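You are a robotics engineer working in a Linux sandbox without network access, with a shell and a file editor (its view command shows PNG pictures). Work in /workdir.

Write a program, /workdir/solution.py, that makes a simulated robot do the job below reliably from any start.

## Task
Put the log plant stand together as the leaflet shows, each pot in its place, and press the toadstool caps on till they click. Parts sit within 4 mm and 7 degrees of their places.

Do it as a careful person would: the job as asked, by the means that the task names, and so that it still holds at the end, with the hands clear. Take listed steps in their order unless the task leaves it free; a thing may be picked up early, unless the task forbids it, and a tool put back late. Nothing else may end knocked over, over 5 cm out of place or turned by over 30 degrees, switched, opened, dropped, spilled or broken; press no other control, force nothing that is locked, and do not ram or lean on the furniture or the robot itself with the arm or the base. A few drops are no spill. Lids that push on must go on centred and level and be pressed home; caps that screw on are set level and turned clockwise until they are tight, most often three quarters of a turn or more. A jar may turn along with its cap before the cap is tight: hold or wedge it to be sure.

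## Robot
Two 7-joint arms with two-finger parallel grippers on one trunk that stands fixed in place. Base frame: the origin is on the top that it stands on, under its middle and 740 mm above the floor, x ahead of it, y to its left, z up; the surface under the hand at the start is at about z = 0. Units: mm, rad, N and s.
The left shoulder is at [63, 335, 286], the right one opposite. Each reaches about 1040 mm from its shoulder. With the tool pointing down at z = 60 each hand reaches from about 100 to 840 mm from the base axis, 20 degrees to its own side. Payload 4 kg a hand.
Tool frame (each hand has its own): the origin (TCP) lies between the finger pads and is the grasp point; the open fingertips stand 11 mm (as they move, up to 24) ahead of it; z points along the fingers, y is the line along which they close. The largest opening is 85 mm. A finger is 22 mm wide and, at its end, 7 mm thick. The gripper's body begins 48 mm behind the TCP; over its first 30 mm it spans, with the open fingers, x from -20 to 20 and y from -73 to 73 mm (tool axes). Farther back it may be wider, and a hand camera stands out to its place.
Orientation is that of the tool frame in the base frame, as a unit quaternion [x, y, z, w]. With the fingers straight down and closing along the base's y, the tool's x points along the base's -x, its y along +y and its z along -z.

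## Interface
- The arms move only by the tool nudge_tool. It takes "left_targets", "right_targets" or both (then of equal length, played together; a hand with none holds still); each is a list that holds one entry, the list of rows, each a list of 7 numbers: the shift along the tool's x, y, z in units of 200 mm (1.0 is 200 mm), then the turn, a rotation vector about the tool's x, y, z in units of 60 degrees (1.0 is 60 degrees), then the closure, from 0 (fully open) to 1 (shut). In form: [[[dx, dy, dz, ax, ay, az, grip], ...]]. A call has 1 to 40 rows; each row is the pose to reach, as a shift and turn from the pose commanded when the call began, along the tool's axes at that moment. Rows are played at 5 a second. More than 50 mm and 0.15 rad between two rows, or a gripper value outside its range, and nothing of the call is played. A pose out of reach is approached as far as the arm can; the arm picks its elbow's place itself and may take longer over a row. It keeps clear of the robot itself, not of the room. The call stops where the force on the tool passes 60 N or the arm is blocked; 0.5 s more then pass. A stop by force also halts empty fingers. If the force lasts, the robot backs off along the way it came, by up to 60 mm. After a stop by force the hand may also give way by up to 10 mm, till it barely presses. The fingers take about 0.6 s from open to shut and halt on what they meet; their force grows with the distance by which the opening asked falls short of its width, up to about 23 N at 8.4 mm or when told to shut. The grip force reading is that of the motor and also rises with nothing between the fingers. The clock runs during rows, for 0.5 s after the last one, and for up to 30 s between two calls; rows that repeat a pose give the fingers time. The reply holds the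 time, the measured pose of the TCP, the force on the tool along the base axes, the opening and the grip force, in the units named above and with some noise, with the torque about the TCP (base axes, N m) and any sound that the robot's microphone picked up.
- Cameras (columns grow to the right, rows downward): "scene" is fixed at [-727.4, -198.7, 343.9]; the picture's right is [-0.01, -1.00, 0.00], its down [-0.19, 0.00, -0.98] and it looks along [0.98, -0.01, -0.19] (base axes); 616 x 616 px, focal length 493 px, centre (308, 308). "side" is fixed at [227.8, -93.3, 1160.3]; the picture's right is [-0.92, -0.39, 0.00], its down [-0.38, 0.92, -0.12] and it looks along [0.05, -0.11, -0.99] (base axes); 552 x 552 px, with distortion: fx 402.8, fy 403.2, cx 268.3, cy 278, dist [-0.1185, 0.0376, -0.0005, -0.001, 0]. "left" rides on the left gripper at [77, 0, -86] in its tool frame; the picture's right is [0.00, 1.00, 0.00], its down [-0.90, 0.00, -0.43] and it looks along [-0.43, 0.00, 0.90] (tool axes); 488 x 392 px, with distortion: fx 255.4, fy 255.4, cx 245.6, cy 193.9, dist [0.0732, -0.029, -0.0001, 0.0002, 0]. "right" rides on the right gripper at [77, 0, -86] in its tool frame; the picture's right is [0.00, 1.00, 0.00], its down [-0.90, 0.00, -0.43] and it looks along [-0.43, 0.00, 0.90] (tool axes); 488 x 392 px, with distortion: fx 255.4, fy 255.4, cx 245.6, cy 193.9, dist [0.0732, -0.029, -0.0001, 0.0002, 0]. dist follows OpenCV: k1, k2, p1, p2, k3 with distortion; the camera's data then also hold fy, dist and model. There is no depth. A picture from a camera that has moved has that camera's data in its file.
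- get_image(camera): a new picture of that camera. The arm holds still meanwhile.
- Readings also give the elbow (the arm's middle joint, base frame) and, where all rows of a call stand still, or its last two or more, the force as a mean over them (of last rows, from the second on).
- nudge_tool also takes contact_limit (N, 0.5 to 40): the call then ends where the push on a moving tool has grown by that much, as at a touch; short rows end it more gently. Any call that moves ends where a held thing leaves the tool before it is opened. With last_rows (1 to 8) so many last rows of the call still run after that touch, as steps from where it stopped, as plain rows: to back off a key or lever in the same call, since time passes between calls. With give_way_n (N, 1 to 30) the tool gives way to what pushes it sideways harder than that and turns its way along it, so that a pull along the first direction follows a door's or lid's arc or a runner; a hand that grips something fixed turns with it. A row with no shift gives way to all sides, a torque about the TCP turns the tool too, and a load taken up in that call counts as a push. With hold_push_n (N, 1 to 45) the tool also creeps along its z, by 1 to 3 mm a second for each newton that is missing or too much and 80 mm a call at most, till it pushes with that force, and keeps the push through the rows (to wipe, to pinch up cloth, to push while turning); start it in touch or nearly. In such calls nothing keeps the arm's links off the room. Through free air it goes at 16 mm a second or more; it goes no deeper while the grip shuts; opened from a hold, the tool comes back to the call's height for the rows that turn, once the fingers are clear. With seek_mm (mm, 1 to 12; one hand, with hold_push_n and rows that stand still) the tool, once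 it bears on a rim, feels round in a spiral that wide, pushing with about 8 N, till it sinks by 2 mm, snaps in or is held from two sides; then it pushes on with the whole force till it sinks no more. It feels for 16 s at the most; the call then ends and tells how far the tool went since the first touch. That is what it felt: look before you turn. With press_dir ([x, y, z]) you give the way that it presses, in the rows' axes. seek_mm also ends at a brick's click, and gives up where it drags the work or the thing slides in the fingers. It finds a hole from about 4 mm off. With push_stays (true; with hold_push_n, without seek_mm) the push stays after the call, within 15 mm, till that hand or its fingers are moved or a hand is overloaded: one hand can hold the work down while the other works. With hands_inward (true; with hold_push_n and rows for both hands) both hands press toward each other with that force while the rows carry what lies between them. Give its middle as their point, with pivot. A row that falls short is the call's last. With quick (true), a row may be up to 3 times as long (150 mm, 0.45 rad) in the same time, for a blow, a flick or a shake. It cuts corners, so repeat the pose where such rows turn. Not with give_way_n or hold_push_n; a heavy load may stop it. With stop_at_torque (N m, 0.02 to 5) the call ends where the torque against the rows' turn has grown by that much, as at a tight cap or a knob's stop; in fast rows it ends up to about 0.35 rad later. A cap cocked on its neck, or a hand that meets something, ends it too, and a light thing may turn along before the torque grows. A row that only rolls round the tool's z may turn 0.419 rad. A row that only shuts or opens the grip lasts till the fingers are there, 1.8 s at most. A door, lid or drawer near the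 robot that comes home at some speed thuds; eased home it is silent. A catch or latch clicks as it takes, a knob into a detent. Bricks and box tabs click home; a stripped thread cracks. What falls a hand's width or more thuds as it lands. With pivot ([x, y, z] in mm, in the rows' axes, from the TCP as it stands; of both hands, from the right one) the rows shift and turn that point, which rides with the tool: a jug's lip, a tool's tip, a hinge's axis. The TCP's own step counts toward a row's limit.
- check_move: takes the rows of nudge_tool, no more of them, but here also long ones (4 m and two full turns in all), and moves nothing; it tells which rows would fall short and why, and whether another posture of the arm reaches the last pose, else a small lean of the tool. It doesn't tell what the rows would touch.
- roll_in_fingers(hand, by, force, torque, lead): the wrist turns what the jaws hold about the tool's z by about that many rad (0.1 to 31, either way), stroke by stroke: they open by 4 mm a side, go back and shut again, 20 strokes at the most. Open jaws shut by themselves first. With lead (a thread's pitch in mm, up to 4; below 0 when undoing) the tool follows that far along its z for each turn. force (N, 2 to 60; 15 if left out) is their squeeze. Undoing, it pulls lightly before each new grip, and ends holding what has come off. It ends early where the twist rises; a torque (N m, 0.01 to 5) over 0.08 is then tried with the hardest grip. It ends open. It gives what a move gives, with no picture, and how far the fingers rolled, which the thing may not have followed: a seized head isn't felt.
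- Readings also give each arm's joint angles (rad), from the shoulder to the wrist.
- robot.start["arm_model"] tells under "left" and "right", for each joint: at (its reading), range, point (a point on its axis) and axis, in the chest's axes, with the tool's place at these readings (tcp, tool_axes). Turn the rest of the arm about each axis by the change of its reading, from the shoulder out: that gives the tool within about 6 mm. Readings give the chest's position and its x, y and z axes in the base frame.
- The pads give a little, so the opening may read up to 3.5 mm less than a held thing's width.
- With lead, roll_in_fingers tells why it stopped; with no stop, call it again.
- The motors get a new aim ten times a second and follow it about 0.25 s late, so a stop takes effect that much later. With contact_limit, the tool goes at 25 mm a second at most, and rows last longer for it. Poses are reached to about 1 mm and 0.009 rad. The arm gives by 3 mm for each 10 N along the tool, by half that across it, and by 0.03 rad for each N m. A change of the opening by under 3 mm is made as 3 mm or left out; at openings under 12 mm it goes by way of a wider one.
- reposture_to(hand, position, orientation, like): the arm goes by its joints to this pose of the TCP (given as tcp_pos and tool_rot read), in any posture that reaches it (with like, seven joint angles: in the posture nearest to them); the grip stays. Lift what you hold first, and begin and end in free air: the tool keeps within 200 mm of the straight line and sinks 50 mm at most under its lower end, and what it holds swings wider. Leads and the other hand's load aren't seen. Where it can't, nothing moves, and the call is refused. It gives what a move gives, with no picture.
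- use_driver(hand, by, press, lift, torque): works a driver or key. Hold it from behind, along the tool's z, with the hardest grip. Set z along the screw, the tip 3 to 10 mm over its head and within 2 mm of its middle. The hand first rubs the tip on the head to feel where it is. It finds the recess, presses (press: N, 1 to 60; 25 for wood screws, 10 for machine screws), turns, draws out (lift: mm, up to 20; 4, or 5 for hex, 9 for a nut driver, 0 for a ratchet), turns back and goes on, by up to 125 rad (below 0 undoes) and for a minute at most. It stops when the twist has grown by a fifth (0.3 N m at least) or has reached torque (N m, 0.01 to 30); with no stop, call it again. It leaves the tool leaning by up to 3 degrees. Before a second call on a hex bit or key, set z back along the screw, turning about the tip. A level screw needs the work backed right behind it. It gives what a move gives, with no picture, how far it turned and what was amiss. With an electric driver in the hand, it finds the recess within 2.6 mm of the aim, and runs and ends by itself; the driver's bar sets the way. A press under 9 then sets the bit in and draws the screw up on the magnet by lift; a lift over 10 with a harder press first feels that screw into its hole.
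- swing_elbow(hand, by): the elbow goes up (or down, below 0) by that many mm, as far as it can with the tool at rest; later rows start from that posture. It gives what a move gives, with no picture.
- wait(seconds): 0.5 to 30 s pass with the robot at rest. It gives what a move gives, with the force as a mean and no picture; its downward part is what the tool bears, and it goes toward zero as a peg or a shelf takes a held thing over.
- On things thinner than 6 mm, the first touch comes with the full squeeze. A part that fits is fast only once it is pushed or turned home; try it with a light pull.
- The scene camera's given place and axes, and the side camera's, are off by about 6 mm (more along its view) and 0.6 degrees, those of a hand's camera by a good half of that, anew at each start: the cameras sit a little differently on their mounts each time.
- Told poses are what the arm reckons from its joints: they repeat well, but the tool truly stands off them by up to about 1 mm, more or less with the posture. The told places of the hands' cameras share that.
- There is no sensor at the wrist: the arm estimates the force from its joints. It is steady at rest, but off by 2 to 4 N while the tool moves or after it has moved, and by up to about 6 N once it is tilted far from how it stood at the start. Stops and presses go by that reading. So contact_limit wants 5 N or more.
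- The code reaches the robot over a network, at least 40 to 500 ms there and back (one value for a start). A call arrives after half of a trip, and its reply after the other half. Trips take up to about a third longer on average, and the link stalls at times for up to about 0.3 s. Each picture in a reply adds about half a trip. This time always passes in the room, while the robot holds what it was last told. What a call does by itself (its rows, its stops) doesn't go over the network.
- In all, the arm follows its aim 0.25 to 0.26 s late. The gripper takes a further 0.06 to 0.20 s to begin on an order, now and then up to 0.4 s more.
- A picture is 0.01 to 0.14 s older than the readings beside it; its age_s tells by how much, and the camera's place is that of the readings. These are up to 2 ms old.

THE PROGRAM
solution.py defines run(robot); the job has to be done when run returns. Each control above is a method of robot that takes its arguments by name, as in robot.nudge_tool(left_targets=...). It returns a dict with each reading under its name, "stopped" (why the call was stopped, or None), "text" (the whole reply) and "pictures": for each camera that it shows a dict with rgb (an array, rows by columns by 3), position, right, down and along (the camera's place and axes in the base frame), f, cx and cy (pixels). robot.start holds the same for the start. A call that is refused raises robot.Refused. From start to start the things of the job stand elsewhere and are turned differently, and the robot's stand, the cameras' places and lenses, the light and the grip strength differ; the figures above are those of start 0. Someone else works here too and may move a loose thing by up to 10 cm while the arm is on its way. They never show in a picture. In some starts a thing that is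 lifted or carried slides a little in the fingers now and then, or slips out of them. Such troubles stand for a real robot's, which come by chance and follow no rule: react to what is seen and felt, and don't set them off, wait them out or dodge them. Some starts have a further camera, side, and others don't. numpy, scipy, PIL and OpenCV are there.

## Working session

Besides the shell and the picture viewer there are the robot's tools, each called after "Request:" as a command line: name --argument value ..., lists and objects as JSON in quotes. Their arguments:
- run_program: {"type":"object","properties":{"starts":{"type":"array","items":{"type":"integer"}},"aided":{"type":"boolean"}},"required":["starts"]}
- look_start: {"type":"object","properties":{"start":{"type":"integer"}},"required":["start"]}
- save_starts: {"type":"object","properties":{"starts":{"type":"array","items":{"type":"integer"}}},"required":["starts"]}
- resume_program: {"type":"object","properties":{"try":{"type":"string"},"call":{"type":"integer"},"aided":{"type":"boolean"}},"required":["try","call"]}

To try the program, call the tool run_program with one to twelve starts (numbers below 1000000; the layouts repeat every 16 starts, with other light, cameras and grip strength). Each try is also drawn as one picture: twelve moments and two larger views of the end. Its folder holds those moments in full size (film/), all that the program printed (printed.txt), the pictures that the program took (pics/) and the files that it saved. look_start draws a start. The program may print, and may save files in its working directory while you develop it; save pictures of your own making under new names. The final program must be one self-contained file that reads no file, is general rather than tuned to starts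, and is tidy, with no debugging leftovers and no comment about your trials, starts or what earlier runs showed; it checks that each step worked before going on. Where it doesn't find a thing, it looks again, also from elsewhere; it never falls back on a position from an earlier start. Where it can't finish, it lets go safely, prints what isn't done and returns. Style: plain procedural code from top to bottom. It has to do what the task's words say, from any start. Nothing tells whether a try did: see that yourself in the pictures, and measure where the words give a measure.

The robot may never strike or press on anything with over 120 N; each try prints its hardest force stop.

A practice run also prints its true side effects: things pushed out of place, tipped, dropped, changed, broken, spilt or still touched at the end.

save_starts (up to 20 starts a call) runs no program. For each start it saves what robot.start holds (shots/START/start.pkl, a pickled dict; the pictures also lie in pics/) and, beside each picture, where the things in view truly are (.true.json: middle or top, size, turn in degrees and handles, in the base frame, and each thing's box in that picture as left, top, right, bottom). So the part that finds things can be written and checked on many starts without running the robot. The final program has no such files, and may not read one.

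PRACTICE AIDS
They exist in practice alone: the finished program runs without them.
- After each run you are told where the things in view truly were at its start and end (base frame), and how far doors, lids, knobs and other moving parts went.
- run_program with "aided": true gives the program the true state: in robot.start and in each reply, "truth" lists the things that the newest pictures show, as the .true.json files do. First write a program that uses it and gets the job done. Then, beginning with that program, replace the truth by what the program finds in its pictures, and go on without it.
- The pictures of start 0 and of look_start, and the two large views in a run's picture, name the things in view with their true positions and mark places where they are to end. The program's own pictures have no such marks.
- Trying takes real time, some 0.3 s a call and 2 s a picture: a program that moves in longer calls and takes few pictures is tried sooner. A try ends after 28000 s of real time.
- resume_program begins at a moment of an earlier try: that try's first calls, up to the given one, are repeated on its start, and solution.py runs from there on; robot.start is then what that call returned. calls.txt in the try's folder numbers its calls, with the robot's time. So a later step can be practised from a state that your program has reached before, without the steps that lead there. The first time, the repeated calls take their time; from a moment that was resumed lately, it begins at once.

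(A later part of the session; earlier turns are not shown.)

```bash
cd /workdir; cat src/p2_move.py src/p3a_view.py src/p3b_model.py
```

```text
# ---------------------------------------------------------------- moving

class Setback(Exception):
    """A step did not go as planned; the text says how."""


def take_readings(job, reply):
    for hand, arm in job.arms.items():
        arm.q = np.array(reply[hand + "_joint angles"])
        arm.position = np.array(reply[hand + "_tcp_pos"])
        arm.rot = Rotation.from_quat(reply[hand + "_tool_rot"]).as_matrix()
        arm.force = np.array(reply[hand + "_ft_force"])
        arm.gap = reply[hand + "_finger_gap"]
    return listen(job, reply)


def listen(job, reply):
    job.clicks += any(line.startswith("heard") and "snap" in line for line in reply["text"].splitlines())
    return reply


def rows_to(arm, position, tool, closure, step=40.0):
    shift = arm.aim_rot.T @ (position - arm.aim)
    turn = Rotation.from_matrix(arm.aim_rot.T @ tool).as_rotvec()
    count = int(min(40, np.ceil(max(1, np.linalg.norm(shift) / step, np.linalg.norm(turn) / 0.12))))
    return [[*map(float, np.append(shift / 200, turn / np.radians(60)) * k / count), closure] for k in range(1, count + 1)]


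def slide(job, arm, position=None, tool=None, closure=None, step=40.0, dwell=0, **options):
    """Moves the tool in a straight line. With options the robot may end it elsewhere."""
    position = arm.aim if position is None else position
    tool = arm.aim_rot if tool is None else tool
    arm.closure = arm.closure if closure is None else float(closure)
    rows = rows_to(arm, position, tool, arm.closure, step)
    rows += [rows[-1]] * min(dwell, 40 - len(rows))
    reply = take_readings(job, job.robot.nudge_tool(**{arm.hand + "_targets": [rows]}, **options))
    ended_elsewhere = reply["stopped"] or "out of reach" in reply["text"] or "hold_push_n" in options
    arm.aim, arm.aim_rot = (arm.position, arm.rot) if ended_elsewhere else (position, tool)
    return reply


def move(job, arm, position, tool=None, leeway=4, **options):
    """A straight move that has to arrive, with whatever the hand holds."""
    reply = slide(job, arm, position, tool, **options)
    if has_lost(arm) or "left the tool" in reply["text"] or np.linalg.norm(arm.position - position) > leeway:
        raise Setback(reply["stopped"] or "the %s hand did not get where it was sent" % arm.hand)


def rise(job, arm):
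    move(job, arm, np.append(arm.aim[:2], max(arm.clear_z, arm.aim[2])), leeway=10)


def has_lost(arm):
    return arm.held is not None and arm.gap < SHAPES[arm.held.kind]["width"] / 3


def closure_for(gap):
    return float(np.clip(1 - gap / 85, 0, 1))


def between(a, b, step):
    return a + np.linspace(0, 1, 3 + int(np.abs(b - a).sum() / step))[:, None] * (b - a)


def get_on(free, a, b):
    """The last free posture on each of the straight ways from a to b, and whether that is the way's end."""
    a, b = np.broadcast_arrays(np.atleast_2d(a), b)
    count = np.ceil(np.abs(b - a).sum(1) / 0.06) + 1
    done, going = np.zeros(len(a)), np.arange(len(a))
    while len(going):
        shares = np.minimum((done[going, None] + np.arange(1, 13)) / count[going, None], 1)
        q = a[going, None] + shares[..., None] * (b - a)[going, None]
        steps = np.cumprod(free(q.reshape(-1, 7)).reshape(-1, 12), 1).sum(1)
        done[going] += steps
        going = going[(steps == 12) & (done[going] < count[going])]
    return a + np.minimum(done / count, 1)[:, None] * (b - a), done >= count


def find_path(job, arm, goal, alone=False):
    """Postures from the present one to the goal, between which the arm can go straight by its joints.

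    Routes are grown from both ends till they meet: first upward, then ever farther afield and less upright.
    The elbow stays up, as the robot takes other postures than those asked for where it is not.
    A part is carried over the bench."""
    balls = hand_balls(arm.gap, arm.held)
    ends = np.array([arm.q, goal])
    tcp, tool, _, _ = forward(arm, ends)
    end_gaps = np.minimum(clearance(job, arm, ends, balls, alone), TRAVEL_MARGIN)
    if end_gaps[1] < -3:
        return None
    least_down, least_up = np.minimum([0.72, 0.4], np.min(bearing(arm, ends), 1) - 0.05)
    least_in = min(130, from_bench_edge(job, tcp).min() - 25)

    def free(q):
        from_ends = np.abs(q[:, None] - ends).max(-1)
        needed = np.minimum((end_gaps - 3 + 40 * from_ends).min(1), TRAVEL_MARGIN)
        down, up = bearing(arm, q)
        untried = np.all([joint_distance(q, bump) > 0.4 * joint_distance(arm.q, bump).clip(0, 2) for bump in arm.bumps], 0)
        over_bench = arm.held is None or from_bench_edge(job, forward(arm, q)[0]) > least_in
        return (clearance(job, arm, q, balls, alone) >= needed) & (down >= least_down) & (up >= least_up) & untried & over_bench

    if get_on(free, *ends)[1][0]:
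        return [goal]
    trees = [[[end]] for end in ends]
    for turn in range(70):
        side = turn % 2
        own, others = (np.array([route[-1] for route in tree]) for tree in (trees[side], trees[1 - side]))
        if turn < 2:
            aims = follow(arm, own[[0] * 4], tcp[side] + np.outer([40, 80, 130, 190], UP), tool[side], 6)[0]
        else:
            a, b = (heads[job.random.integers(len(heads), size=12)] for heads in (own, others))
            aims = job.random.normal(a + job.random.random((12, 1)) * (b - a), min(0.08 * turn, 1))
            least_down, least_in = least_down - 0.15 * (turn > 5), least_in - 10 * (turn > 40)
        aims = np.clip(aims, arm.low + 0.08, arm.high - 0.08)
        starts = joint_distance(aims[:, None], own).argmin(1)
        grown, arrived = get_on(free, own[starts], aims)
        grown = np.where(arrived[:, None], grown, 0.7 * grown + 0.3 * own[starts])
        meets = joint_distance(grown[:, None], others).argmin(1)
        answers, met = get_on(free, others[meets], grown)
        routes = [trees[side][i] + [q] + trees[1 - side][k][::-1] for i, q, k in zip(starts[met], grown[met], meets[met])]
        if routes:
            route = min(routes, key=lambda route: joint_distance(np.array(route[1:]), route[:-1]).sum())
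            return shortened(free, shortened(free, route[::1 if side else -1])[::-1])[1:]
        trees[side] += [trees[side][i] + [q] for i, q in zip(starts, grown) if joint_distance(q, own[i]) > 0.03]
        trees[1 - side] += [trees[1 - side][k] + [q] for k, q in zip(meets, answers) if joint_distance(q, others[k]) > 0.1]
    return None


def shortened(free, route):
    """The route with its corners cut."""
    stops = np.vstack([np.linspace(a, b, 4)[1:] for a, b in zip(route, route[1:])])
    short, ahead = [route[0]], 0
    while ahead < len(stops):
        ahead += 1 + np.flatnonzero(get_on(free, short[-1], stops[ahead:])[1]).max(initial=0)
        short.append(stops[ahead - 1])
    return short


def travel(job, arm, goal, then=()):
    """Takes the arm to a posture, if there is a way. The other arm makes way for that and for the postures that follow."""
    for _ in range(3):
        path = find_path(job, arm, goal, alone=True)
        if path is None:
            break
        way = np.vstack([between(a, b, 0.5) for a, b in zip([arm.q] + path, path)] + list(then))
        make_way(job, arm, way)
        gaps = arms_apart(arm, way, hand_balls(arm.gap, arm.held), other_arm(job, arm))
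        if gaps.min() < 55:
            path = find_path(job, arm, goal) if gaps[-1] > 20 else None
        if path is None:
            break
        if run_path(job, arm, path):
            return True
    return False


def reposture(job, arm, q):
    """Sends the arm to a posture; gives the reply, or None if the robot finds no way there."""
    tcp, tool = (a[0] for a in forward(arm, q)[:2])
    try:
        reply = job.robot.reposture_to(hand=arm.hand, position=tcp.tolist(), like=q.tolist(),
                                       orientation=Rotation.from_matrix(tool).as_quat().tolist())
    except job.robot.Refused:
        return None
    take_readings(job, reply)
    arm.aim, arm.aim_rot = (arm.position, arm.rot) if reply["stopped"] else (tcp, tool)
    return reply


def run_path(job, arm, path):
    """Takes the arm along a path in short legs; tells whether the robot kept to it. From a bump it goes back."""
    arm.clear_z, leg = 0.0, job.random.uniform(0.6, 0.75)
    for a, b in zip([arm.q] + path, path):
        for q in np.linspace(a, b, 2 + int(np.abs(b - a).max() / leg))[1:]:
            before, reply = arm.q, reposture(job, arm, q)
            if reply is None:
                return False
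            if has_lost(arm) or "left the tool" in reply["text"]:
                raise Setback("the part left the %s hand" % arm.hand)
            if reply["stopped"]:
                arm.bumps.append(arm.q)
                reposture(job, arm, before)
                raise Setback(reply["stopped"])
            if np.abs(arm.q - q).max() > 0.6 or np.linalg.norm(np.diff(forward(arm, [arm.q, q])[2][:, 3], axis=0)) > 45:
                return False
    return True


def joint_distance(a, b):
    return np.linalg.norm((a - b) * JOINT_WEIGHTS, axis=-1)


def make_way(job, arm, way):
    """Moves the idle arm aside if it would hamper the other in these postures."""
    idle = other_arm(job, arm)
    busy, radii = arm_balls(arm, way, hand_balls(arm.gap, arm.held))
    balls = hand_balls(idle.gap, idle.held)

    def room_left(q):
        centres = arm_balls(idle, q, balls)
        return np.min([ball_gap(*centres, one[None], radii) for one in busy], 0)

    now = room_left(idle.q)[0]
    if now > 65:
        return
    side, yaw, reach = (a.ravel() for a in np.meshgrid(np.radians(np.arange(0, 360, 20)), YAWS[::6], [260, 380]))
    positions = idle.shoulder * [1, 1, 0] + np.column_stack([reach * np.cos(side), reach * np.sin(side), 0 * side + 380])
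    q = postures(idle, positions, tool_down(side + yaw), np.radians([0, -30, 30]))[0]
    q = q[np.argsort(joint_distance(q, idle.q))][:900]
    q = q[(clearance(job, idle, q, balls) > TRAVEL_MARGIN) & (joint_room(idle, q) > 0.25)]
    gaps = room_left(q)
    cost = joint_distance(q, idle.q) - np.minimum(gaps, 160) / 50 + np.maximum(70 - gaps, 0) / 4
    cost += 5 * (idle.held is not None) * (from_bench_edge(job, forward(idle, q)[0]) < 150)
    for i in np.argsort(cost)[:12:3]:
        path = find_path(job, idle, q[i]) if gaps[i] > now + 5 else None
        if path is not None and run_path(job, idle, path):
            break


def bring_camera(job, arms, spot, tools, height):
    """Brings a hand's camera to the handiest of these views: of a spot, from a height, with the tool so turned."""
    sights = tools @ FREE_SIGHT
    eyes = spot + sights * ((height - spot[2]) / sights[:, 2])[:, None]
    shares = np.linspace(0.1, 0.9, 12)[:, None]
    lines = spot + shares[..., None] * (eyes - spot)
    in_view = np.all(np.minimum(to_room(job, lines), to_robot(job, lines)) > 40 * shares, 0)
    eyes, tools = eyes[in_view], tools[in_view]
    options = []
    for arm in arms:
        q, _ = postures(arm, eyes - tools @ CAMERA_AT, tools)
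        q = q[np.argsort(joint_distance(q, arm.q))][:400]
        if len(q):
            gaps = clearance(job, arm, q, hand_balls(arm.gap, arm.held), alone=True)
            cost = joint_distance(q, arm.q) + 3 * np.maximum(0.3 - joint_room(arm, q), 0) - np.minimum(gaps, 40) / 40
            options += [(cost[i] + 5 * (arm.held is not None), arm, q[i]) for i in np.flatnonzero(gaps > 15)]
    for _, arm, goal in sorted(options, key=lambda option: option[0])[:12:4]:
        if travel(job, arm, goal):
            return arm
    return None


# ---------------------------------------------------------------- pictures

def make_view(picture):
    view = SimpleNamespace(
        rgb=picture["rgb"], told_eye=np.array(picture["position"], float),
        told_axes=np.column_stack([picture["right"], picture["down"], picture["along"]]),
        focal=np.array([picture["f"], picture.get("fy") or picture["f"]]), centre=np.array([picture["cx"], picture["cy"]]),
        dist=np.zeros(5) if picture.get("dist") is None else np.array(picture["dist"]))
    return remount(view, np.zeros(6))


def look(job, camera):
    view = make_view(listen(job, job.robot.get_image(camera=camera))["pictures"][camera])
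    view.hand = camera if camera in HANDS else None
    if view.hand:
        arm = job.arms[camera]
        view.told_eye = arm.position + arm.rot @ CAMERA_AT
        develop(remount(view, arm.mount), arm.white)
    mask_robot(job, view)
    return view


def remount(view, mount):
    """Corrects the camera's told place by a shift and a turn along its own axes."""
    view.eye = view.told_eye + view.told_axes @ mount[:3]
    view.axes = view.told_axes @ Rotation.from_rotvec(mount[3:]).as_matrix()
    return view


def project(view, points):
    """The pixels that show these points; points behind the camera land outside the picture."""
    seen = (points - view.eye) @ view.axes
    depth = np.maximum(seen[..., 2], np.hypot(seen[..., 0], seen[..., 1]) / 1.5 + 1e-6)
    x, y = seen[..., 0] / depth, seen[..., 1] / depth
    k1, k2, p1, p2, k3 = view.dist
    r2 = x * x + y * y
    gain = 1 + r2 * (k1 + r2 * (k2 + r2 * k3))
    return np.stack([x * gain + 2 * p1 * x * y + p2 * (r2 + 2 * x * x),
                     y * gain + 2 * p2 * x * y + p1 * (r2 + 2 * y * y)], -1) * view.focal + view.centre


def pick(image, pixels):
    """The image's values between its pixels; zero outside of it."""
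    flat = pixels.reshape(-1, 2).astype(np.float32)
    padded = np.vstack([flat, np.zeros((-len(flat) % 256 or 256, 2), np.float32)]).reshape(-1, 256, 2)
    values = cv2.remap(image, padded, None, cv2.INTER_LINEAR)
    return values.reshape(-1, *image.shape[2:])[:len(flat)].reshape(pixels.shape[:-1] + image.shape[2:])


def blurred(image, width):
    return cv2.GaussianBlur(np.float32(image), (0, 0), width)


def table_colour(views):
    """The colour that the table top has in this camera: the commonest light one, paler than the wood."""
    rgb = np.vstack([blurred(view.rgb, 1.5)[::4, ::4].reshape(-1, 3) for view in views])
    rgb = rgb[rgb.mean(1) > 0.6 * np.percentile(rgb.mean(1), 90)]
    chroma = chroma_of(rgb) / (rgb.mean(1, keepdims=True) + 8)
    middle = np.percentile(chroma, 35, 0)
    for reach in (0.15, 0.12, 0.06):
        alike = np.abs(chroma - middle).max(1) < reach
        middle = np.median(chroma[alike], 0)
    return np.median(rgb[alike], 0)


def chroma_of(rgb):
    return np.stack([rgb[..., 0] - rgb[..., 1], (rgb[..., 0] + rgb[..., 1]) / 2 - rgb[..., 2]], -1)


def develop(view, white):
    """Adds maps to a view: how well each pixel fits each colour, its edges, and its woody warmth."""
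    rgb = blurred(view.rgb, 0.8) / np.float32(white)
    light, chroma = rgb.mean(-1) + 0.06, chroma_of(rgb)
    red, yellow = np.moveaxis(chroma / light[..., None], -1, 0)
    level = np.log(light)
    bleaching = 0.085 * np.clip(level, -0.7, 0.5)
    view.colours = np.empty((len(COLOURS), *light.shape), np.uint8)
    for i, (name, (hue, least, most, darkest, brightest)) in enumerate(COLOURS.items()):
        c, s = np.float32(np.cos(np.radians(hue))), np.float32(np.sin(np.radians(hue)))
        along, across = red * c + yellow * s + (most < 0.2) * bleaching, yellow * c - red * s
        nearest = np.clip(along, least, most)
        spread = 0.012 + 0.005 / light + (0.25 if name in ("leaf", "moss", "soil") else 0.08) * np.abs(nearest)
        off = (np.hypot(along - nearest, across) / spread) ** 2 + ((level - np.clip(level, darkest, brightest)) / 0.4) ** 2
        view.colours[i] = (120 if name == "white" else 200) * np.exp(-off / 2) + 0.5
    layers = np.dstack([light, 2.5 * chroma])
    local = blurred(light, 3)[..., None] * 8
    gx, gy = cv2.Sobel(layers, -1, 1, 0) / local, cv2.Sobel(layers, -1, 0, 1) / local
    tensor = np.dstack([(gx * gx).sum(-1), (gx * gy).sum(-1), (gy * gy).sum(-1)])
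    view.edges = tensor / (blurred(np.sqrt(tensor[..., 0] + tensor[..., 2]), 4)[..., None] + 0.03) ** 2
    view.warmth = rgb[..., 0] - rgb[..., 2]
    return view


def vote(fits):
    """Values of a colour map as votes for that colour, from -1 to 1."""
    return np.float32(fits) / 100 - 1


def blot(view, mask, points):
    """Clears the mask where the body that these points span shows."""
    if ((points - view.eye) @ view.axes[:, 2]).max() > 5:
        cv2.fillConvexPoly(mask, cv2.convexHull(np.int32(np.round(project(view, points)))), 0)


def blot_balls(view, mask, centres, radii):
    for centre, radius in zip(centres, radii):
        span = np.linalg.norm(centre - view.eye)
        sight = (centre - view.eye) / span
        if span > radius + 5 and sight @ view.axes[:, 2] > 0.62 - radius / span:
            blot(view, mask, centre + circle(sight, radius * span / np.sqrt(span ** 2 - radius ** 2), 12))


def hull_of(part, margin=0.0):
    shape = SHAPES[part.kind]
    rim = part.foot + circle(part.axis, shape["radius"] + margin, 14)
    return np.vstack([rim, rim + shape["height"] * part.axis])


def mask_robot(job, view):
    """Notes which pixels are free of the arms, of what they hold and of the mast."""
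    view.free = np.ones(view.rgb.shape[:2], np.float32)
    for arm in job.arms.values():
        balls = hand_balls(arm.gap, arm.held)
        centres, radii = link_balls(forward(arm, arm.q)[2])
        blot_balls(view, view.free, centres[0], radii - 4)
        blot_balls(view, view.free, arm.shoulder * [1, 1, 0] + np.arange(30, 290, 40)[:, None] * UP, [50] * 7)
        blot_balls(view, view.free, arm.position + balls[:, :3] @ arm.rot.T, balls[:, 3] + 3)
    blot(view, view.free, np.vstack([50 * ring(14), 50 * ring(14) + 72 * UP]))
    blot(view, view.free, np.mgrid[-128:76:15j, -29:29:7j, 90:106:2j].reshape(3, -1).T)
    rise = np.arange(0, 760, 20)[:, None]
    blot_balls(view, view.free, [-5, 0, 95] + rise * [-0.25, 0, 1], [22] * len(rise))


def mask_of(job, view, behind=None):
    """The pixels that are free of the robot, the leaflet and the known parts; or only of those in front of a part."""
    mask = view.free.copy()
    face = [(x, y, z) for x in np.linspace(-218, 218, 9) for y, z in ((-106, 0), (-28, 136), (52, 272), (100, 0))]
    if behind is None:
        blot(view, mask, on_table(job.leaflet, np.array(face)[:, :2], np.array(face)[:, 2]))
    for part in job.parts:
        if behind is None or hides(part, middle_of(behind), view.eye):
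            blot(view, mask, hull_of(part, 1.0))
    return mask


def hides(part, point, eye):
    return np.linalg.norm(middle_of(part) - eye) < np.linalg.norm(point - eye) and to_part(point, part) > 0


# ---------------------------------------------------------------- how the parts look

def make_model(profile):
    """Points on a part's faces and rims, its profile's slopes, and a mask of its inside by radius and height."""
    corners = np.array([(0, 0)] + [corner[:2] for corner in profile], float)
    runs = np.diff(corners, axis=0)
    normals = unit(runs[:, ::-1] * [1, -1])
    faces, rims, slopes = [], [], []
    for i, (_, _, colour) in enumerate(profile):
        length = np.linalg.norm(runs[i])
        count = int(np.ceil(length / 2.5))
        crisp = colour not in ("soil", "leaf")
        for r, z in corners[i] + runs[i] * (np.arange(count)[:, None] + 0.5) / count:
            out = ring(max(3, int(r * 1.8)), len(faces))
            area = 2 * np.pi * r * length / count / len(out)
            patches = [(*(r * o + z * UP), *(normals[i, 0] * o + normals[i, 1] * UP), area, list(COLOURS).index(colour)) for o in out]
            faces += patches * (6 if colour == "hole" and r < 0.7 * runs[i, 0] else 1)
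            slopes += [(r, z, *normals[i])] * crisp
        r, z = corners[i + 1]
        if r > 0 and crisp:
            sharp = normals[i] @ normals[i + 1] < 0.8 or colour != profile[i + 1][2]
            rims += [(*(r * o + z * UP), *np.cross(UP, o), *(normals[i, 0] * o + normals[i, 1] * UP),
                      *(normals[i + 1, 0] * o + normals[i + 1, 1] * UP), sharp) for o in ring(int(r * 2.5))]
    solid = cv2.fillPoly(np.zeros((500, 130), np.uint8), [np.int32(corners * 4)], 1)
    solid = cv2.erode(solid, np.ones((5, 5), np.uint8)) * (np.arange(500) > 2)[:, None]
    faces = np.random.default_rng(0).permutation(np.array(faces))
    return SimpleNamespace(faces=faces, rims=np.array(rims), slopes=np.array(slopes), solid=np.float32(solid))


def ring(count, phase=0.0):
    angles = phase + np.arange(count) * 2 * np.pi / count
    return np.column_stack([np.cos(angles), np.sin(angles), 0 * angles])


def frames_of(axes):
    """Rotations whose third columns are these axes."""
    first = unit(np.cross(axes, np.where(np.abs(axes[..., 2:]) > 0.7, [0.0, 1.0, 0.0], UP)))
    return np.stack([first, np.cross(axes, first), axes], -1)


def in_sight(model, points, eye):
    """Which of these points of a part the part itself doesn't hide from the eye; all in the part's frame."""
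    way = points[:, None] + unit(eye - points)[:, None] * np.geomspace(1.5, 60, 14)[:, None]
    return pick(model.solid, 4 * np.stack([np.hypot(way[..., 0], way[..., 1]), way[..., 2]], -1)).max(1) < 0.5


def outlines(model, eye):
    """Points on the edges that a part shows to the eye, and the way that each edge runs; in the part's frame."""
    r, z, out, up = model.slopes.T
    cosine = (out * r - up * (eye[2] - z)) / (out * np.hypot(*eye[:2]) + 1e-9)
    below, above = (np.sum(model.rims[:, k:k + 3] * (eye - model.rims[:, :3]), 1) > 0 for k in (6, 9))
    edges = [model.rims[(below != above) | (below & (model.rims[:, 12] > 0)), :6]]
    for sign in (1, -1):
        angle = np.arctan2(eye[1], eye[0]) + sign * np.arccos(np.clip(cosine, -1, 1))
        points = np.column_stack([r * np.cos(angle), r * np.sin(angle), z])
        normals = np.column_stack([out * np.cos(angle), out * np.sin(angle), up])
        edges.append(np.hstack([points, unit(np.cross(normals, eye - points))])[np.abs(cosine) < 1])
    edges = np.vstack(edges)
    edges = edges[in_sight(model, edges[:, :3], eye)]
    return edges[:, :3], edges[:, 3:]


def middle_of(part):
    return part.foot + part.axis * SHAPES[part.kind]["height"] / 2


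def in_the_clear(job, view, mask, points):
    """Which of these points neither the mask nor the slab hides."""
    over_slab = points + (SLAB_TOP - points[:, 2:]) / (view.eye[2] - points[:, 2:]) * (view.eye - points)
    behind_slab = (points[:, 2] < SLAB_TOP - 4) & (to_slab(job, over_slab * [1, 1, 0]) < 1)
    return (pick(mask, project(view, points)) > 0.9) & ~behind_slab


def looks_of(job, part, view, mask):
    """The edges and patches of colour that the view should show of the part, and the share of it in sight."""
    model, frame = job.models[part.kind], frames_of(part.axis)
    eye = (view.eye - part.foot) @ frame
    points, runs = outlines(model, eye)
    points, runs = part.foot + points @ frame.T, runs @ frame.T
    clear = in_the_clear(job, view, mask, points)
    runs = unit(project(view, points + runs) - project(view, points))[clear]
    faces = model.faces[:500]
    areas = faces[:, 6] * np.sum(faces[:, 3:6] * unit(eye - faces[:, :3]), 1)
    shown = np.flatnonzero(areas > 0)[:200]
    shown = shown[in_sight(model, faces[shown, :3], eye)]
    patches = part.foot + faces[shown, :3] @ frame.T
    weights = areas[shown] / areas[shown].sum() * in_the_clear(job, view, mask, patches)
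    return SimpleNamespace(view=view, points=np.vstack([points[clear], patches]), runs=runs, weights=weights,
                           colours=faces[shown, 7].astype(int), share=weights.sum(), edge_count=len(points))


def agreement(looks, middle, moves):
    """How well the picture's edges and colours agree with these looks, after each small shift and turn."""
    view, count = looks.view, len(looks.runs)
    points = looks.points + moves[:, None, :3] + np.cross(moves[:, None, 3:], looks.points - middle)
    pixels = project(view, points)
    xx, xy, yy = np.moveaxis(pick(view.edges, pixels[:, :count]), -1, 0)
    x, y = looks.runs.T
    along = np.maximum(xx * x * x + 2 * xy * x * y + yy * y * y, 0)
    edges = (np.sqrt(np.maximum(xx + yy - along, 0)) - np.sqrt(along)).sum(1) / looks.edge_count
    colours = sum(vote(pick(view.colours[c], pixels[:, count:][:, looks.colours == c])) @ looks.weights[looks.colours == c]
                  for c in np.unique(looks.colours))
    return edges, colours


def fit_part(job, part, views, masks, freedom, rounds=6):
    """The pose near the part's own that best fits the views; freedom's rows are its likely shifts and turns."""
    part = make_part(part.kind, part.foot, part.axis)
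    freedom = np.array(freedom, float)
    moved = np.zeros(len(freedom))
    for reach in list(np.geomspace(1.2, 0.15 / np.abs(freedom[:, :3]).max(), rounds)) + [0]:
        looks = [looks_of(job, part, view, mask) for view, mask in zip(views, masks)]
        looks = [one for one in looks if one.share > 0.25]
        part.seen = sum(one.share for one in looks)
        part.edges = part.colours = 0.0
        if not looks:
            break
        tries = job.random.normal(0, reach, (50 * len(freedom) + 20 if reach else 1, len(freedom)))
        tries[0] = 0
        middle = middle_of(part)
        edges, colours = np.sum([agreement(one, middle, tries @ freedom) for one in looks], 0) / part.seen
        best = np.argmax(edges + colours - 0.02 * np.sum((moved + tries) ** 2, 1))
        moved += tries[best]
        shift, turn = np.split(tries[best] @ freedom, 2)
        part.axis = Rotation.from_rotvec(turn).apply(part.axis)
        part.foot = middle + shift - part.axis * SHAPES[part.kind]["height"] / 2
        part.edges, part.colours = edges[best], colours[best]
    part.merit = part.edges + part.colours
    return part


def on_the_flat(spread):
    return spread * np.eye(6)[:2]
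```

Request:
run_program --starts '[140,141,142,143,144,145,146,147,148,149]'

```text
start 140: the program ran to its end; ended at 683 s after 443 calls; force stops 0; side effects: none; picture: runs/028_start140/film.png
truly, at the start (base frame, mm): trunk slab middle [280.0, -127.0, 22.0], turned -141.0 degrees; tall log middle [99.0, -183.0, 60.0], turned 34.0 degrees; log saucer middle [319.0, -362.0, 11.0], turned 141.0 degrees; orange pot middle [553.0, -268.0, 25.0], turned -18.0 degrees; medium log middle [159.0, 294.0, 42.0], turned 112.0 degrees; log saucer middle [638.0, -305.0, 11.0], turned 135.0 degrees; white pot middle [569.0, -174.0, 25.0], turned 37.0 degrees; short log middle [187.0, 53.0, 25.0], turned -70.0 degrees; log saucer middle [529.0, -497.0, 11.0], turned -91.0 degrees; blue pot middle [435.0, -288.0, 25.0], turned 6.0 degrees; toadstool stalk middle [82.0, 75.0, 22.0], turned -40.0 degrees; toadstool stalk middle [410.0, -191.0, 22.0], turned 73.0 degrees; toadstool cap middle [256.0, 102.0, 10.0], turned -68.0 degrees; toadstool cap middle [122.0, -10.0, 10.0], turned 14.0 degrees; plant stand leaflet middle [487.0, 108.0, 133.0], turned -45.0 degrees
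truly, at the end (base frame, mm): trunk slab middle [280.0, -127.0, 22.0], turned -141.0 degrees; tall log middle [338.0, -129.0, 87.0], turned 49.0 degrees; log saucer middle [261.0, -180.0, 113.0], turned 141.0 degrees; orange pot middle [337.0, -129.0, 176.0], turned 11.0 degrees; medium log middle [261.0, -180.0, 69.0], turned 157.0 degrees; log saucer middle [338.0, -128.0, 148.0], turned 179.0 degrees; white pot middle [261.0, -180.0, 141.0], turned 67.0 degrees; short log middle [256.0, -90.0, 52.0], turned -86.0 degrees; log saucer middle [255.0, -89.0, 78.0], turned -31.0 degrees; blue pot middle [255.0, -89.0, 106.0], turned 50.0 degrees; toadstool stalk middle [198.0, -138.0, 49.0], turned -24.0 degrees; toadstool stalk middle [330.0, -53.0, 49.0], turned 89.0 degrees; toadstool cap middle [330.0, -53.0, 73.0], turned -98.0 degrees; toadstool cap middle [198.0, -138.0, 73.0], turned 59.0 degrees; plant stand leaflet middle [487.0, 108.0, 133.0], turned -45.0 degrees
The plant stand is put together.

start 141: the program ran to its end; ended at 732 s after 449 calls; force stops 0; side effects: none; picture: runs/028_start141/film.png
truly, at the start (base frame, mm): trunk slab middle [309.0, -124.0, 22.0], turned 135.0 degrees; tall log middle [35.0, 235.0, 60.0], turned 24.0 degrees; log saucer middle [221.0, -362.0, 11.0], turned -143.0 degrees; orange pot middle [429.0, -482.0, 25.0], turned -98.0 degrees; medium log middle [245.0, 49.0, 42.0], turned 47.0 degrees; log saucer middle [374.0, -338.0, 11.0], turned -125.0 degrees; white pot middle [512.0, -232.0, 25.0], turned -79.0 degrees; short log middle [118.0, 151.0, 25.0], turned 119.0 degrees; log saucer middle [648.0, -262.0, 11.0], turned 99.0 degrees; blue pot middle [445.0, -274.0, 25.0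], turned 27.0 degrees; toadstool stalk middle [209.0, 153.0, 22.0], turned 172.0 degrees; toadstool stalk middle [127.0, -227.0, 22.0], turned 118.0 degrees; toadstool cap middle [338.0, 27.0, 10.0], turned 54.0 degrees; toadstool cap middle [101.0, -173.0, 10.0], turned 107.0 degrees; plant stand leaflet middle [513.0, 79.0, 133.0], turned -45.0 degrees
truly, at the end (base frame, mm): trunk slab middle [309.0, -124.0, 22.0], turned 135.0 degrees; tall log middle [313.0, -183.0, 87.0], turned -171.0 degrees; log saucer middle [314.0, -183.0, 148.0], turned -173.0 degrees; orange pot middle [314.0, -181.0, 176.0], turned -52.0 degrees; medium log middle [253.0, -111.0, 69.0], turned 47.0 degrees; log saucer middle [253.0, -111.0, 113.0], turned -80.0 degrees; white pot middle [254.0, -110.0, 141.0], turned -34.0 degrees; short log middle [343.0, -96.0, 52.0], turned 73.0 degrees; log saucer middle [344.0, -96.0, 78.0], turned 159.0 degrees; blue pot middle [345.0, -97.0, 106.0], turned 56.0 degrees; toadstool stalk middle [388.0, -167.0, 49.0], turned 112.0 degrees; toadstool stalk middle [290.0, -44.0, 49.0], turned 179.0 degrees; toadstool cap middle [388.0, -166.0, 74.0], turned 24.0 degrees; toadstool cap middle [290.0, -44.0, 74.0], turned 168.0 degrees; plant stand leaflet middle [513.0, 79.0, 133.0], turned -45.0 degrees
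The plant stand is put together.

start 142: the program ran to its end; ended at 751 s after 526 calls; force stops 0; side effects: none; picture: runs/028_start142/film.png
truly, at the start (base frame, mm): trunk slab middle [293.0, -120.0, 22.0], turned -45.0 degrees; tall log middle [181.0, -264.0, 60.0], turned -143.0 degrees; log saucer middle [626.0, -179.0, 11.0], turned 134.0 degrees; orange pot middle [530.0, -260.0, 25.0], turned 78.0 degrees; medium log middle [216.0, 152.0, 42.0], turned 55.0 degrees; log saucer middle [439.0, -243.0, 11.0], turned -44.0 degrees; white pot middle [451.0, -496.0, 25.0], turned 151.0 degrees; short log middle [8.0, 231.0, 25.0], turned -146.0 degrees; log saucer middle [364.0, -343.0, 11.0], turned 104.0 degrees; blue pot middle [274.0, -295.0, 25.0], turned 53.0 degrees; toadstool stalk middle [-28.0, 122.0, 22.0], turned -35.0 degrees; toadstool stalk middle [421.0, -73.0, 22.0], turned 47.0 degrees; toadstool cap middle [347.0, 26.0, 10.0], turned -166.0 degrees; toadstool cap middle [38.0, -172.0, 10.0], turned -75.0 degrees; plant stand leaflet middle [499.0, 84.0, 133.0], turned -45.0 degrees
truly, at the end (base frame, mm): trunk slab middle [293.0, -120.0, 22.0], turned -45.0 degrees; tall log middle [288.0, -61.0, 87.0], turned 173.0 degrees; log saucer middle [349.0, -132.0, 113.0], turned 144.0 degrees; orange pot middle [290.0, -60.0, 176.0], turned 123.0 degrees; medium log middle [349.0, -132.0, 69.0], turned 10.0 degrees; log saucer middle [259.0, -148.0, 78.0], turned -14.0 degrees; white pot middle [350.0, -131.0, 141.0], turned 140.0 degrees; short log middle [259.0, -148.0, 52.0], turned 44.0 degrees; log saucer middle [289.0, -61.0, 148.0], turned 164.0 degrees; blue pot middle [259.0, -148.0, 106.0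], turned 53.0 degrees; toadstool stalk middle [312.0, -200.0, 49.0], turned -95.0 degrees; toadstool stalk middle [214.0, -77.0, 49.0], turned 17.0 degrees; toadstool cap middle [214.0, -77.0, 74.0], turned 179.0 degrees; toadstool cap middle [312.0, -200.0, 73.0], turned -60.0 degrees; plant stand leaflet middle [499.0, 84.0, 133.0], turned -45.0 degrees
Setback: the white pot is not where it was
The plant stand is put together.

start 143: the program ran to its end; ended at 800 s after 516 calls; force stops 0; side effects: none; picture: runs/028_start143/film.png
truly, at the start (base frame, mm): trunk slab middle [248.0, -240.0, 22.0], turned 38.0 degrees; tall log middle [210.0, -18.0, 60.0], turned -174.0 degrees; log saucer middle [258.0, -479.0, 11.0], turned -9.0 degrees; orange pot middle [582.0, -475.0, 25.0], turned -16.0 degrees; medium log middle [84.0, 121.0, 42.0], turned 69.0 degrees; log saucer middle [621.0, -260.0, 11.0], turned 40.0 degrees; white pot middle [162.0, -397.0, 25.0], turned 118.0 degrees; short log middle [210.0, 133.0, 25.0], turned 97.0 degrees; log saucer middle [513.0, -415.0, 11.0], turned -48.0 degrees; blue pot middle [589.0, -363.0, 25.0], turned 88.0 degrees; toadstool stalk middle [-21.0, -144.0, 22.0], turned -113.0 degrees; toadstool stalk middle [121.0, 44.0, 22.0], turned -118.0 degrees; toadstool cap middle [101.0, -160.0, 10.0], turned -165.0 degrees; toadstool cap middle [308.0, -59.0, 10.0], turned -114.0 degrees; plant stand leaflet middle [477.0, -10.0, 133.0], turned -44.0 degrees
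truly, at the end (base frame, mm): trunk slab middle [248.0, -240.0, 22.0], turned 38.0 degrees; tall log middle [189.0, -236.0, 87.0], turned -114.0 degrees; log saucer middle [271.0, -277.0, 78.0], turned 6.0 degrees; orange pot middle [190.0, -237.0, 176.0], turned 149.0 degrees; medium log middle [268.0, -186.0, 69.0], turned -112.0 degrees; log saucer middle [190.0, -236.0, 148.0], turned 146.0 degrees; white pot middle [269.0, -187.0, 141.0], turned 103.0 degrees; short log middle [271.0, -277.0, 52.0], turned -158.0 degrees; log saucer middle [268.0, -186.0, 113.0], turned -3.0 degrees; blue pot middle [271.0, -278.0, 106.0], turned -152.0 degrees; toadstool stalk middle [196.0, -312.0, 49.0], turned 46.0 degrees; toadstool stalk middle [330.0, -232.0, 49.0], turned -111.0 degrees; toadstool cap middle [196.0, -312.0, 74.0], turned -149.0 degrees; toadstool cap middle [330.0, -232.0, 74.0], turned -114.0 degrees; plant stand leaflet middle [477.0, -10.0, 133.0], turned -44.0 degrees
Setback: the cap did not go onto its seat
The plant stand is put together.

start 144: the program ran to its end; ended at 569 s after 423 calls; force stops 0; side effects: none; picture: runs/028_start144/film.png
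truly, at the start (base frame, mm): trunk slab middle [328.0, -155.0, 22.0], turned -45.0 degrees; tall log middle [344.0, 26.0, 60.0], turned -74.0 degrees; log saucer middle [295.0, -330.0, 11.0], turned -110.0 degrees; orange pot middle [537.0, -198.0, 25.0], turned 21.0 degrees; medium log middle [-6.0, 142.0, 42.0], turned 146.0 degrees; log saucer middle [404.0, -348.0, 11.0], turned -45.0 degrees; white pot middle [470.0, -549.0, 25.0], turned 44.0 degrees; short log middle [113.0, 184.0, 25.0], turned -134.0 degrees; log saucer middle [352.0, -474.0, 11.0], turned -14.0 degrees; blue pot middle [499.0, -297.0, 25.0], turned -47.0 degrees; toadstool stalk middle [285.0, 131.0, 22.0], turned 140.0 degrees; toadstool stalk middle [456.0, -57.0, 22.0], turned 43.0 degrees; toadstool cap middle [278.0, 52.0, 10.0], turned 56.0 degrees; toadstool cap middle [201.0, -1.0, 10.0], turned -153.0 degrees; plant stand leaflet middle [570.0, 23.0, 133.0], turned -45.0 degrees
truly, at the end (base frame, mm): trunk slab middle [328.0, -155.0, 22.0], turned -45.0 degrees; tall log middle [324.0, -96.0, 87.0], turned -89.0 degrees; log saucer middle [294.0, -183.0, 78.0], turned -125.0 degrees; orange pot middle [323.0, -96.0, 176.0], turned 51.0 degrees; medium log middle [384.0, -167.0, 69.0], turned 56.0 degrees; log saucer middle [384.0, -167.0, 113.0], turned -14.0 degrees; white pot middle [383.0, -166.0, 141.0], turned 119.0 degrees; short log middle [294.0, -183.0, 52.0], turned 77.0 degrees; log saucer middle [323.0, -96.0, 148.0], turned 76.0 degrees; blue pot middle [293.0, -182.0, 106.0], turned -17.0 degrees; toadstool stalk middle [347.0, -235.0, 49.0], turned 36.0 degrees; toadstool stalk middle [249.0, -113.0, 49.0], turned 13.0 degrees; toadstool cap middle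 [347.0, -235.0, 74.0], turned -49.0 degrees; toadstool cap middle [249.0, -113.0, 74.0], turned -153.0 degrees; plant stand leaflet middle [570.0, 23.0, 133.0], turned -45.0 degrees
The plant stand is put together.

start 145: the program ran to its end; ended at 778 s after 512 calls; force stops 0; side effects: none; picture: runs/028_start145/film.png
truly, at the start (base frame, mm): trunk slab middle [322.0, -192.0, 22.0], turned -90.0 degrees; tall log middle [142.0, -97.0, 60.0], turned -47.0 degrees; log saucer middle [174.0, -324.0, 11.0], turned 79.0 degrees; orange pot middle [340.0, -400.0, 25.0], turned 70.0 degrees; medium log middle [73.0, -133.0, 42.0], turned -102.0 degrees; log saucer middle [84.0, -521.0, 11.0], turned -117.0 degrees; white pot middle [173.0, -434.0, 25.0], turned 158.0 degrees; short log middle [237.0, -3.0, 25.0], turned -48.0 degrees; log saucer middle [352.0, -529.0, 11.0], turned -73.0 degrees; blue pot middle [479.0, -116.0, 25.0], turned 122.0 degrees; toadstool stalk middle [497.0, -194.0, 22.0], turned -76.0 degrees; toadstool stalk middle [168.0, -157.0, 22.0], turned -11.0 degrees; toadstool cap middle [287.0, 206.0, 10.0], turned 177.0 degrees; toadstool cap middle [518.0, 20.0, 10.0], turned 98.0 degrees; plant stand leaflet middle [625.0, -235.0, 133.0], turned -91.0 degrees
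truly, at the end (base frame, mm): trunk slab middle [322.0, -192.0, 22.0], turned -90.0 degrees; tall log middle [361.0, -147.0, 87.0], turned -16.0 degrees; log saucer middle [361.0, -147.0, 148.0], turned 94.0 degrees; orange pot middle [359.0, -146.0, 176.0], turned 100.0 degrees; medium log middle [353.0, -240.0, 69.0], turned -72.0 degrees; log saucer middle [353.0, -240.0, 113.0], turned -148.0 degrees; white pot middle [352.0, -239.0, 141.0], turned 137.0 degrees; short log middle [278.0, -187.0, 52.0], turned -78.0 degrees; log saucer middle [278.0, -187.0, 78.0], turned 2.0 degrees; blue pot middle [279.0, -188.0, 106.0], turned 107.0 degrees; toadstool stalk middle [297.0, -106.0, 49.0], turned -31.0 degrees; toadstool stalk middle [279.0, -263.0, 49.0], turned 49.0 degrees; toadstool cap middle [279.0, -263.0, 74.0], turned -3.0 degrees; toadstool cap middle [297.0, -106.0, 73.0], turned 68.0 degrees; medium cork ring middle [275.0, 345.0, 8.0], turned -90.0 degrees; large cork ring middle [275.0, 430.0, 8.0], turned -90.0 degrees
Setback: stopped in row 3 (right hand): the held thing left the tool; the commanded pose is now the measured one
The plant stand is put together.

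start 146: the program ran to its end; ended at 649 s after 448 calls; force stops 0; side effects: none; picture: runs/028_start146/film.png
truly, at the start (base frame, mm): trunk slab middle [299.0, -151.0, 22.0], turned -42.0 degrees; tall log middle [180.0, 169.0, 60.0], turned 109.0 degrees; log saucer middle [299.0, -392.0, 11.0], turned -98.0 degrees; orange pot middle [614.0, -148.0, 25.0], turned 164.0 degrees; medium log middle [78.0, 203.0, 42.0], turned -113.0 degrees; log saucer middle [479.0, -237.0, 11.0], turned -132.0 degrees; white pot middle [725.0, -218.0, 25.0], turned -168.0 degrees; short log middle [55.0, 74.0, 25.0], turned -157.0 degrees; log saucer middle [461.0, -389.0, 11.0], turned -99.0 degrees; blue pot middle [609.0, -368.0, 25.0], turned 151.0 degrees; toadstool stalk middle [183.0, 40.0, 22.0], turned -47.0 degrees; toadstool stalk middle [451.0, -70.0, 22.0], turned -138.0 degrees; toadstool cap middle [221.0, -315.0, 10.0], turned -88.0 degrees; toadstool cap middle [116.0, -188.0, 10.0], turned 138.0 degrees; plant stand leaflet middle [472.0, 123.0, 133.0], turned -44.0 degrees
truly, at the end (base frame, mm): trunk slab middle [299.0, -151.0, 22.0], turned -42.0 degrees; tall log middle [291.0, -93.0, 87.0], turned 95.0 degrees; log saucer middle [290.0, -92.0, 148.0], turned -128.0 degrees; orange pot middle [290.0, -93.0, 176.0], turned -152.0 degrees; medium log middle [355.0, -161.0, 69.0], turned 82.0 degrees; log saucer middle [265.0, -181.0, 78.0], turned -117.0 degrees; white pot middle [355.0, -161.0, 141.0], turned -108.0 degrees; short log middle [266.0, -181.0, 52.0], turned -128.0 degrees; log saucer middle [354.0, -160.0, 113.0], turned -69.0 degrees; blue pot middle [265.0, -180.0, 106.0], turned -134.0 degrees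; toadstool stalk middle [322.0, -231.0, 49.0], turned -32.0 degrees; toadstool stalk middle [218.0, -113.0, 49.0], turned -170.0 degrees; toadstool cap middle [322.0, -231.0, 74.0], turned -88.0 degrees; toadstool cap middle [218.0, -113.0, 73.0], turned 124.0 degrees; plant stand leaflet middle [472.0, 123.0, 133.0], turned -44.0 degrees; four-way hub middle [-138.0, 414.0, 10.0], turned -45.0 degrees
The plant stand is put together.

start 147: the program ran to its end; ended at 728 s after 511 calls; force stops 0; side effects: none; picture: runs/028_start147/film.png
truly, at the start (base frame, mm): trunk slab middle [276.0, -90.0, 22.0], turned -41.0 degrees; tall log middle [72.0, 143.0, 60.0], turned -151.0 degrees; log saucer middle [391.0, -241.0, 11.0], turned 128.0 degrees; orange pot middle [387.0, 6.0, 25.0], turned 65.0 degrees; medium log middle [-52.0, 200.0, 42.0], turned -9.0 degrees; log saucer middle [162.0, -194.0, 11.0], turned -56.0 degrees; white pot middle [499.0, -160.0, 25.0], turned 85.0 degrees; short log middle [186.0, 67.0, 25.0], turned 102.0 degrees; log saucer middle [605.0, -384.0, 11.0], turned 132.0 degrees; blue pot middle [409.0, -359.0, 25.0], turned -47.0 degrees; toadstool stalk middle [516.0, -225.0, 22.0], turned 144.0 degrees; toadstool stalk middle [264.0, 180.0, 22.0], turned 96.0 degrees; toadstool cap middle [219.0, 141.0, 10.0], turned 38.0 degrees; toadstool cap middle [66.0, -91.0, 10.0], turned 28.0 degrees; plant stand leaflet middle [521.0, 82.0, 133.0], turned -46.0 degrees
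truly, at the end (base frame, mm): trunk slab middle [276.0, -90.0, 22.0], turned -41.0 degrees; tall log middle [268.0, -32.0, 87.0], turned 164.0 degrees; log saucer middle [244.0, -120.0, 78.0], turned 98.0 degrees; orange pot middle [268.0, -31.0, 176.0], turned 80.0 degrees; medium log middle [333.0, -100.0, 69.0], turned -24.0 degrees; log saucer middle [268.0, -32.0, 148.0], turned -22.0 degrees; white pot middle [334.0, -98.0, 141.0], turned 100.0 degrees; short log middle [244.0, -120.0, 52.0], turned 102.0 degrees; log saucer middle [333.0, -100.0, 113.0], turned -168.0 degrees; blue pot middle [245.0, -119.0, 106.0], turned 13.0 degrees; toadstool stalk middle [195.0, -52.0, 49.0], turned -112.0 degrees; toadstool stalk middle [300.0, -170.0, 49.0], turned -22.0 degrees; toadstool cap middle [195.0, -52.0, 74.0], turned 34.0 degrees; toadstool cap middle [300.0, -170.0, 73.0], turned 58.0 degrees; plant stand leaflet middle [521.0, 82.0, 133.0], turned -46.0 degrees
Setback: stopped in row 3 (left hand): the held thing left the tool; the commanded pose is now the measured one
The plant stand is put together.

start 148: the program ran to its end; ended at 591 s after 434 calls; force stops 0; side effects: none; picture: runs/028_start148/film.png
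truly, at the start (base frame, mm): trunk slab middle [293.0, -120.0, 22.0], turned -45.0 degrees; tall log middle [128.0, -232.0, 60.0], turned 164.0 degrees; log saucer middle [281.0, -335.0, 11.0], turned 112.0 degrees; orange pot middle [231.0, -255.0, 25.0], turned 69.0 degrees; medium log middle [235.0, 174.0, 42.0], turned -32.0 degrees; log saucer middle [547.0, -426.0, 11.0], turned -139.0 degrees; white pot middle [682.0, -233.0, 25.0], turned 106.0 degrees; short log middle [247.0, 76.0, 25.0], turned -66.0 degrees; log saucer middle [514.0, -202.0, 11.0], turned 158.0 degrees; blue pot middle [613.0, -365.0, 25.0], turned 18.0 degrees; toadstool stalk middle [188.0, 2.0, 22.0], turned -139.0 degrees; toadstool stalk middle [311.0, 45.0, 22.0], turned 101.0 degrees; toadstool cap middle [117.0, 24.0, 10.0], turned -109.0 degrees; toadstool cap middle [353.0, 10.0, 10.0], turned 143.0 degrees; plant stand leaflet middle [505.0, 76.0, 133.0], turned -48.0 degrees
truly, at the end (base frame, mm): trunk slab middle [293.0, -120.0, 22.0], turned -45.0 degrees; tall log middle [288.0, -61.0, 87.0], turned 179.0 degrees; log saucer middle [258.0, -148.0, 78.0], turned 157.0 degrees; orange pot middle [288.0, -62.0, 176.0], turned 84.0 degrees; medium log middle [349.0, -133.0, 69.0], turned -62.0 degrees; log saucer middle [288.0, -61.0, 148.0], turned -64.0 degrees; white pot middle [349.0, -132.0, 141.0], turned 151.0 degrees; short log middle [259.0, -148.0, 52.0], turned -96.0 degrees; log saucer middle [349.0, -133.0, 113.0], turned 173.0 degrees; blue pot middle [259.0, -147.0, 106.0], turned 78.0 degrees; toadstool stalk middle [312.0, -201.0, 49.0], turned -139.0 degrees; toadstool stalk middle [214.0, -77.0, 49.0], turned 70.0 degrees; toadstool cap middle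 [312.0, -201.0, 73.0], turned -19.0 degrees; toadstool cap middle [214.0, -77.0, 74.0], turned 98.0 degrees; plant stand leaflet middle [505.0, 76.0, 133.0], turned -48.0 degrees
The plant stand is put together.

start 149: the program ran to its end; ended at 905 s after 598 calls; force stops 0; side effects: none; picture: runs/028_start149/film.png
truly, at the start (base frame, mm): trunk slab middle [222.0, -190.0, 22.0], turned -45.0 degrees; tall log middle [110.0, -33.0, 60.0], turned -109.0 degrees; log saucer middle [274.0, -404.0, 11.0], turned -168.0 degrees; orange pot middle [431.0, -291.0, 25.0], turned 162.0 degrees; medium log middle [62.0, -236.0, 42.0], turned -28.0 degrees; log saucer middle [355.0, -342.0, 11.0], turned 98.0 degrees; white pot middle [630.0, -290.0, 25.0], turned 108.0 degrees; short log middle [167.0, 64.0, 25.0], turned -153.0 degrees; log saucer middle [520.0, -480.0, 11.0], turned 62.0 degrees; blue pot middle [528.0, -310.0, 25.0], turned -163.0 degrees; toadstool stalk middle [176.0, -346.0, 22.0], turned 19.0 degrees; toadstool stalk middle [358.0, -128.0, 22.0], turned -87.0 degrees; toadstool cap middle [48.0, 80.0, 10.0], turned 123.0 degrees; toadstool cap middle [119.0, 193.0, 10.0], turned 91.0 degrees; plant stand leaflet middle [420.0, 32.0, 133.0], turned -46.0 degrees
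truly, at the end (base frame, mm): trunk slab middle [167.0, -171.0, 22.0], turned -44.0 degrees; tall log middle [162.0, -112.0, 87.0], turned -109.0 degrees; log saucer middle [162.0, -112.0, 148.0], turned -153.0 degrees; orange pot middle [161.0, -112.0, 176.0], turned -153.0 degrees; medium log middle [224.0, -183.0, 69.0], turned -58.0 degrees; log saucer middle [133.0, -199.0, 78.0], turned 83.0 degrees; white pot middle [224.0, -182.0, 141.0], turned -117.0 degrees; short log middle [133.0, -199.0, 52.0], turned -48.0 degrees; log saucer middle [223.0, -183.0, 113.0], turned -179.0 degrees; blue pot middle [134.0, -199.0, 106.0], turned 118.0 degrees; toadstool stalk middle [188.0, -251.0, 49.0], turned 1.0 degrees; toadstool stalk middle [89.0, -129.0, 49.0], turned -120.0 degrees; toadstool cap middle [188.0, -251.0, 74.0], turned 123.0 degrees; toadstool cap middle [89.0, -129.0, 74.0], turned -134.0 degrees; plant stand leaflet middle [420.0, 32.0, 133.0], turned -46.0 degrees; two-way hub middle [-131.0, 244.0, 10.0], turned -45.0 degrees
Setback: the views of the slab disagree
The plant stand is put together.
```

```bash
cd /workdir; ls runs/028_start149 runs/028_start149/film; cmp solution.py <(cat src_v10/p*.py) && echo same
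```

```text
runs/028_start149:
calls.txt
film
film.png
pics
printed.txt
solution.py

runs/028_start149/film:
00_0s.png
01_31s.png
02_66s.png
03_105s.png
04_157s.png
05_220s.png
06_275s.png
07_385s.png
08_540s.png
09_665s.png
10_779s.png
11_905s.png
same
```

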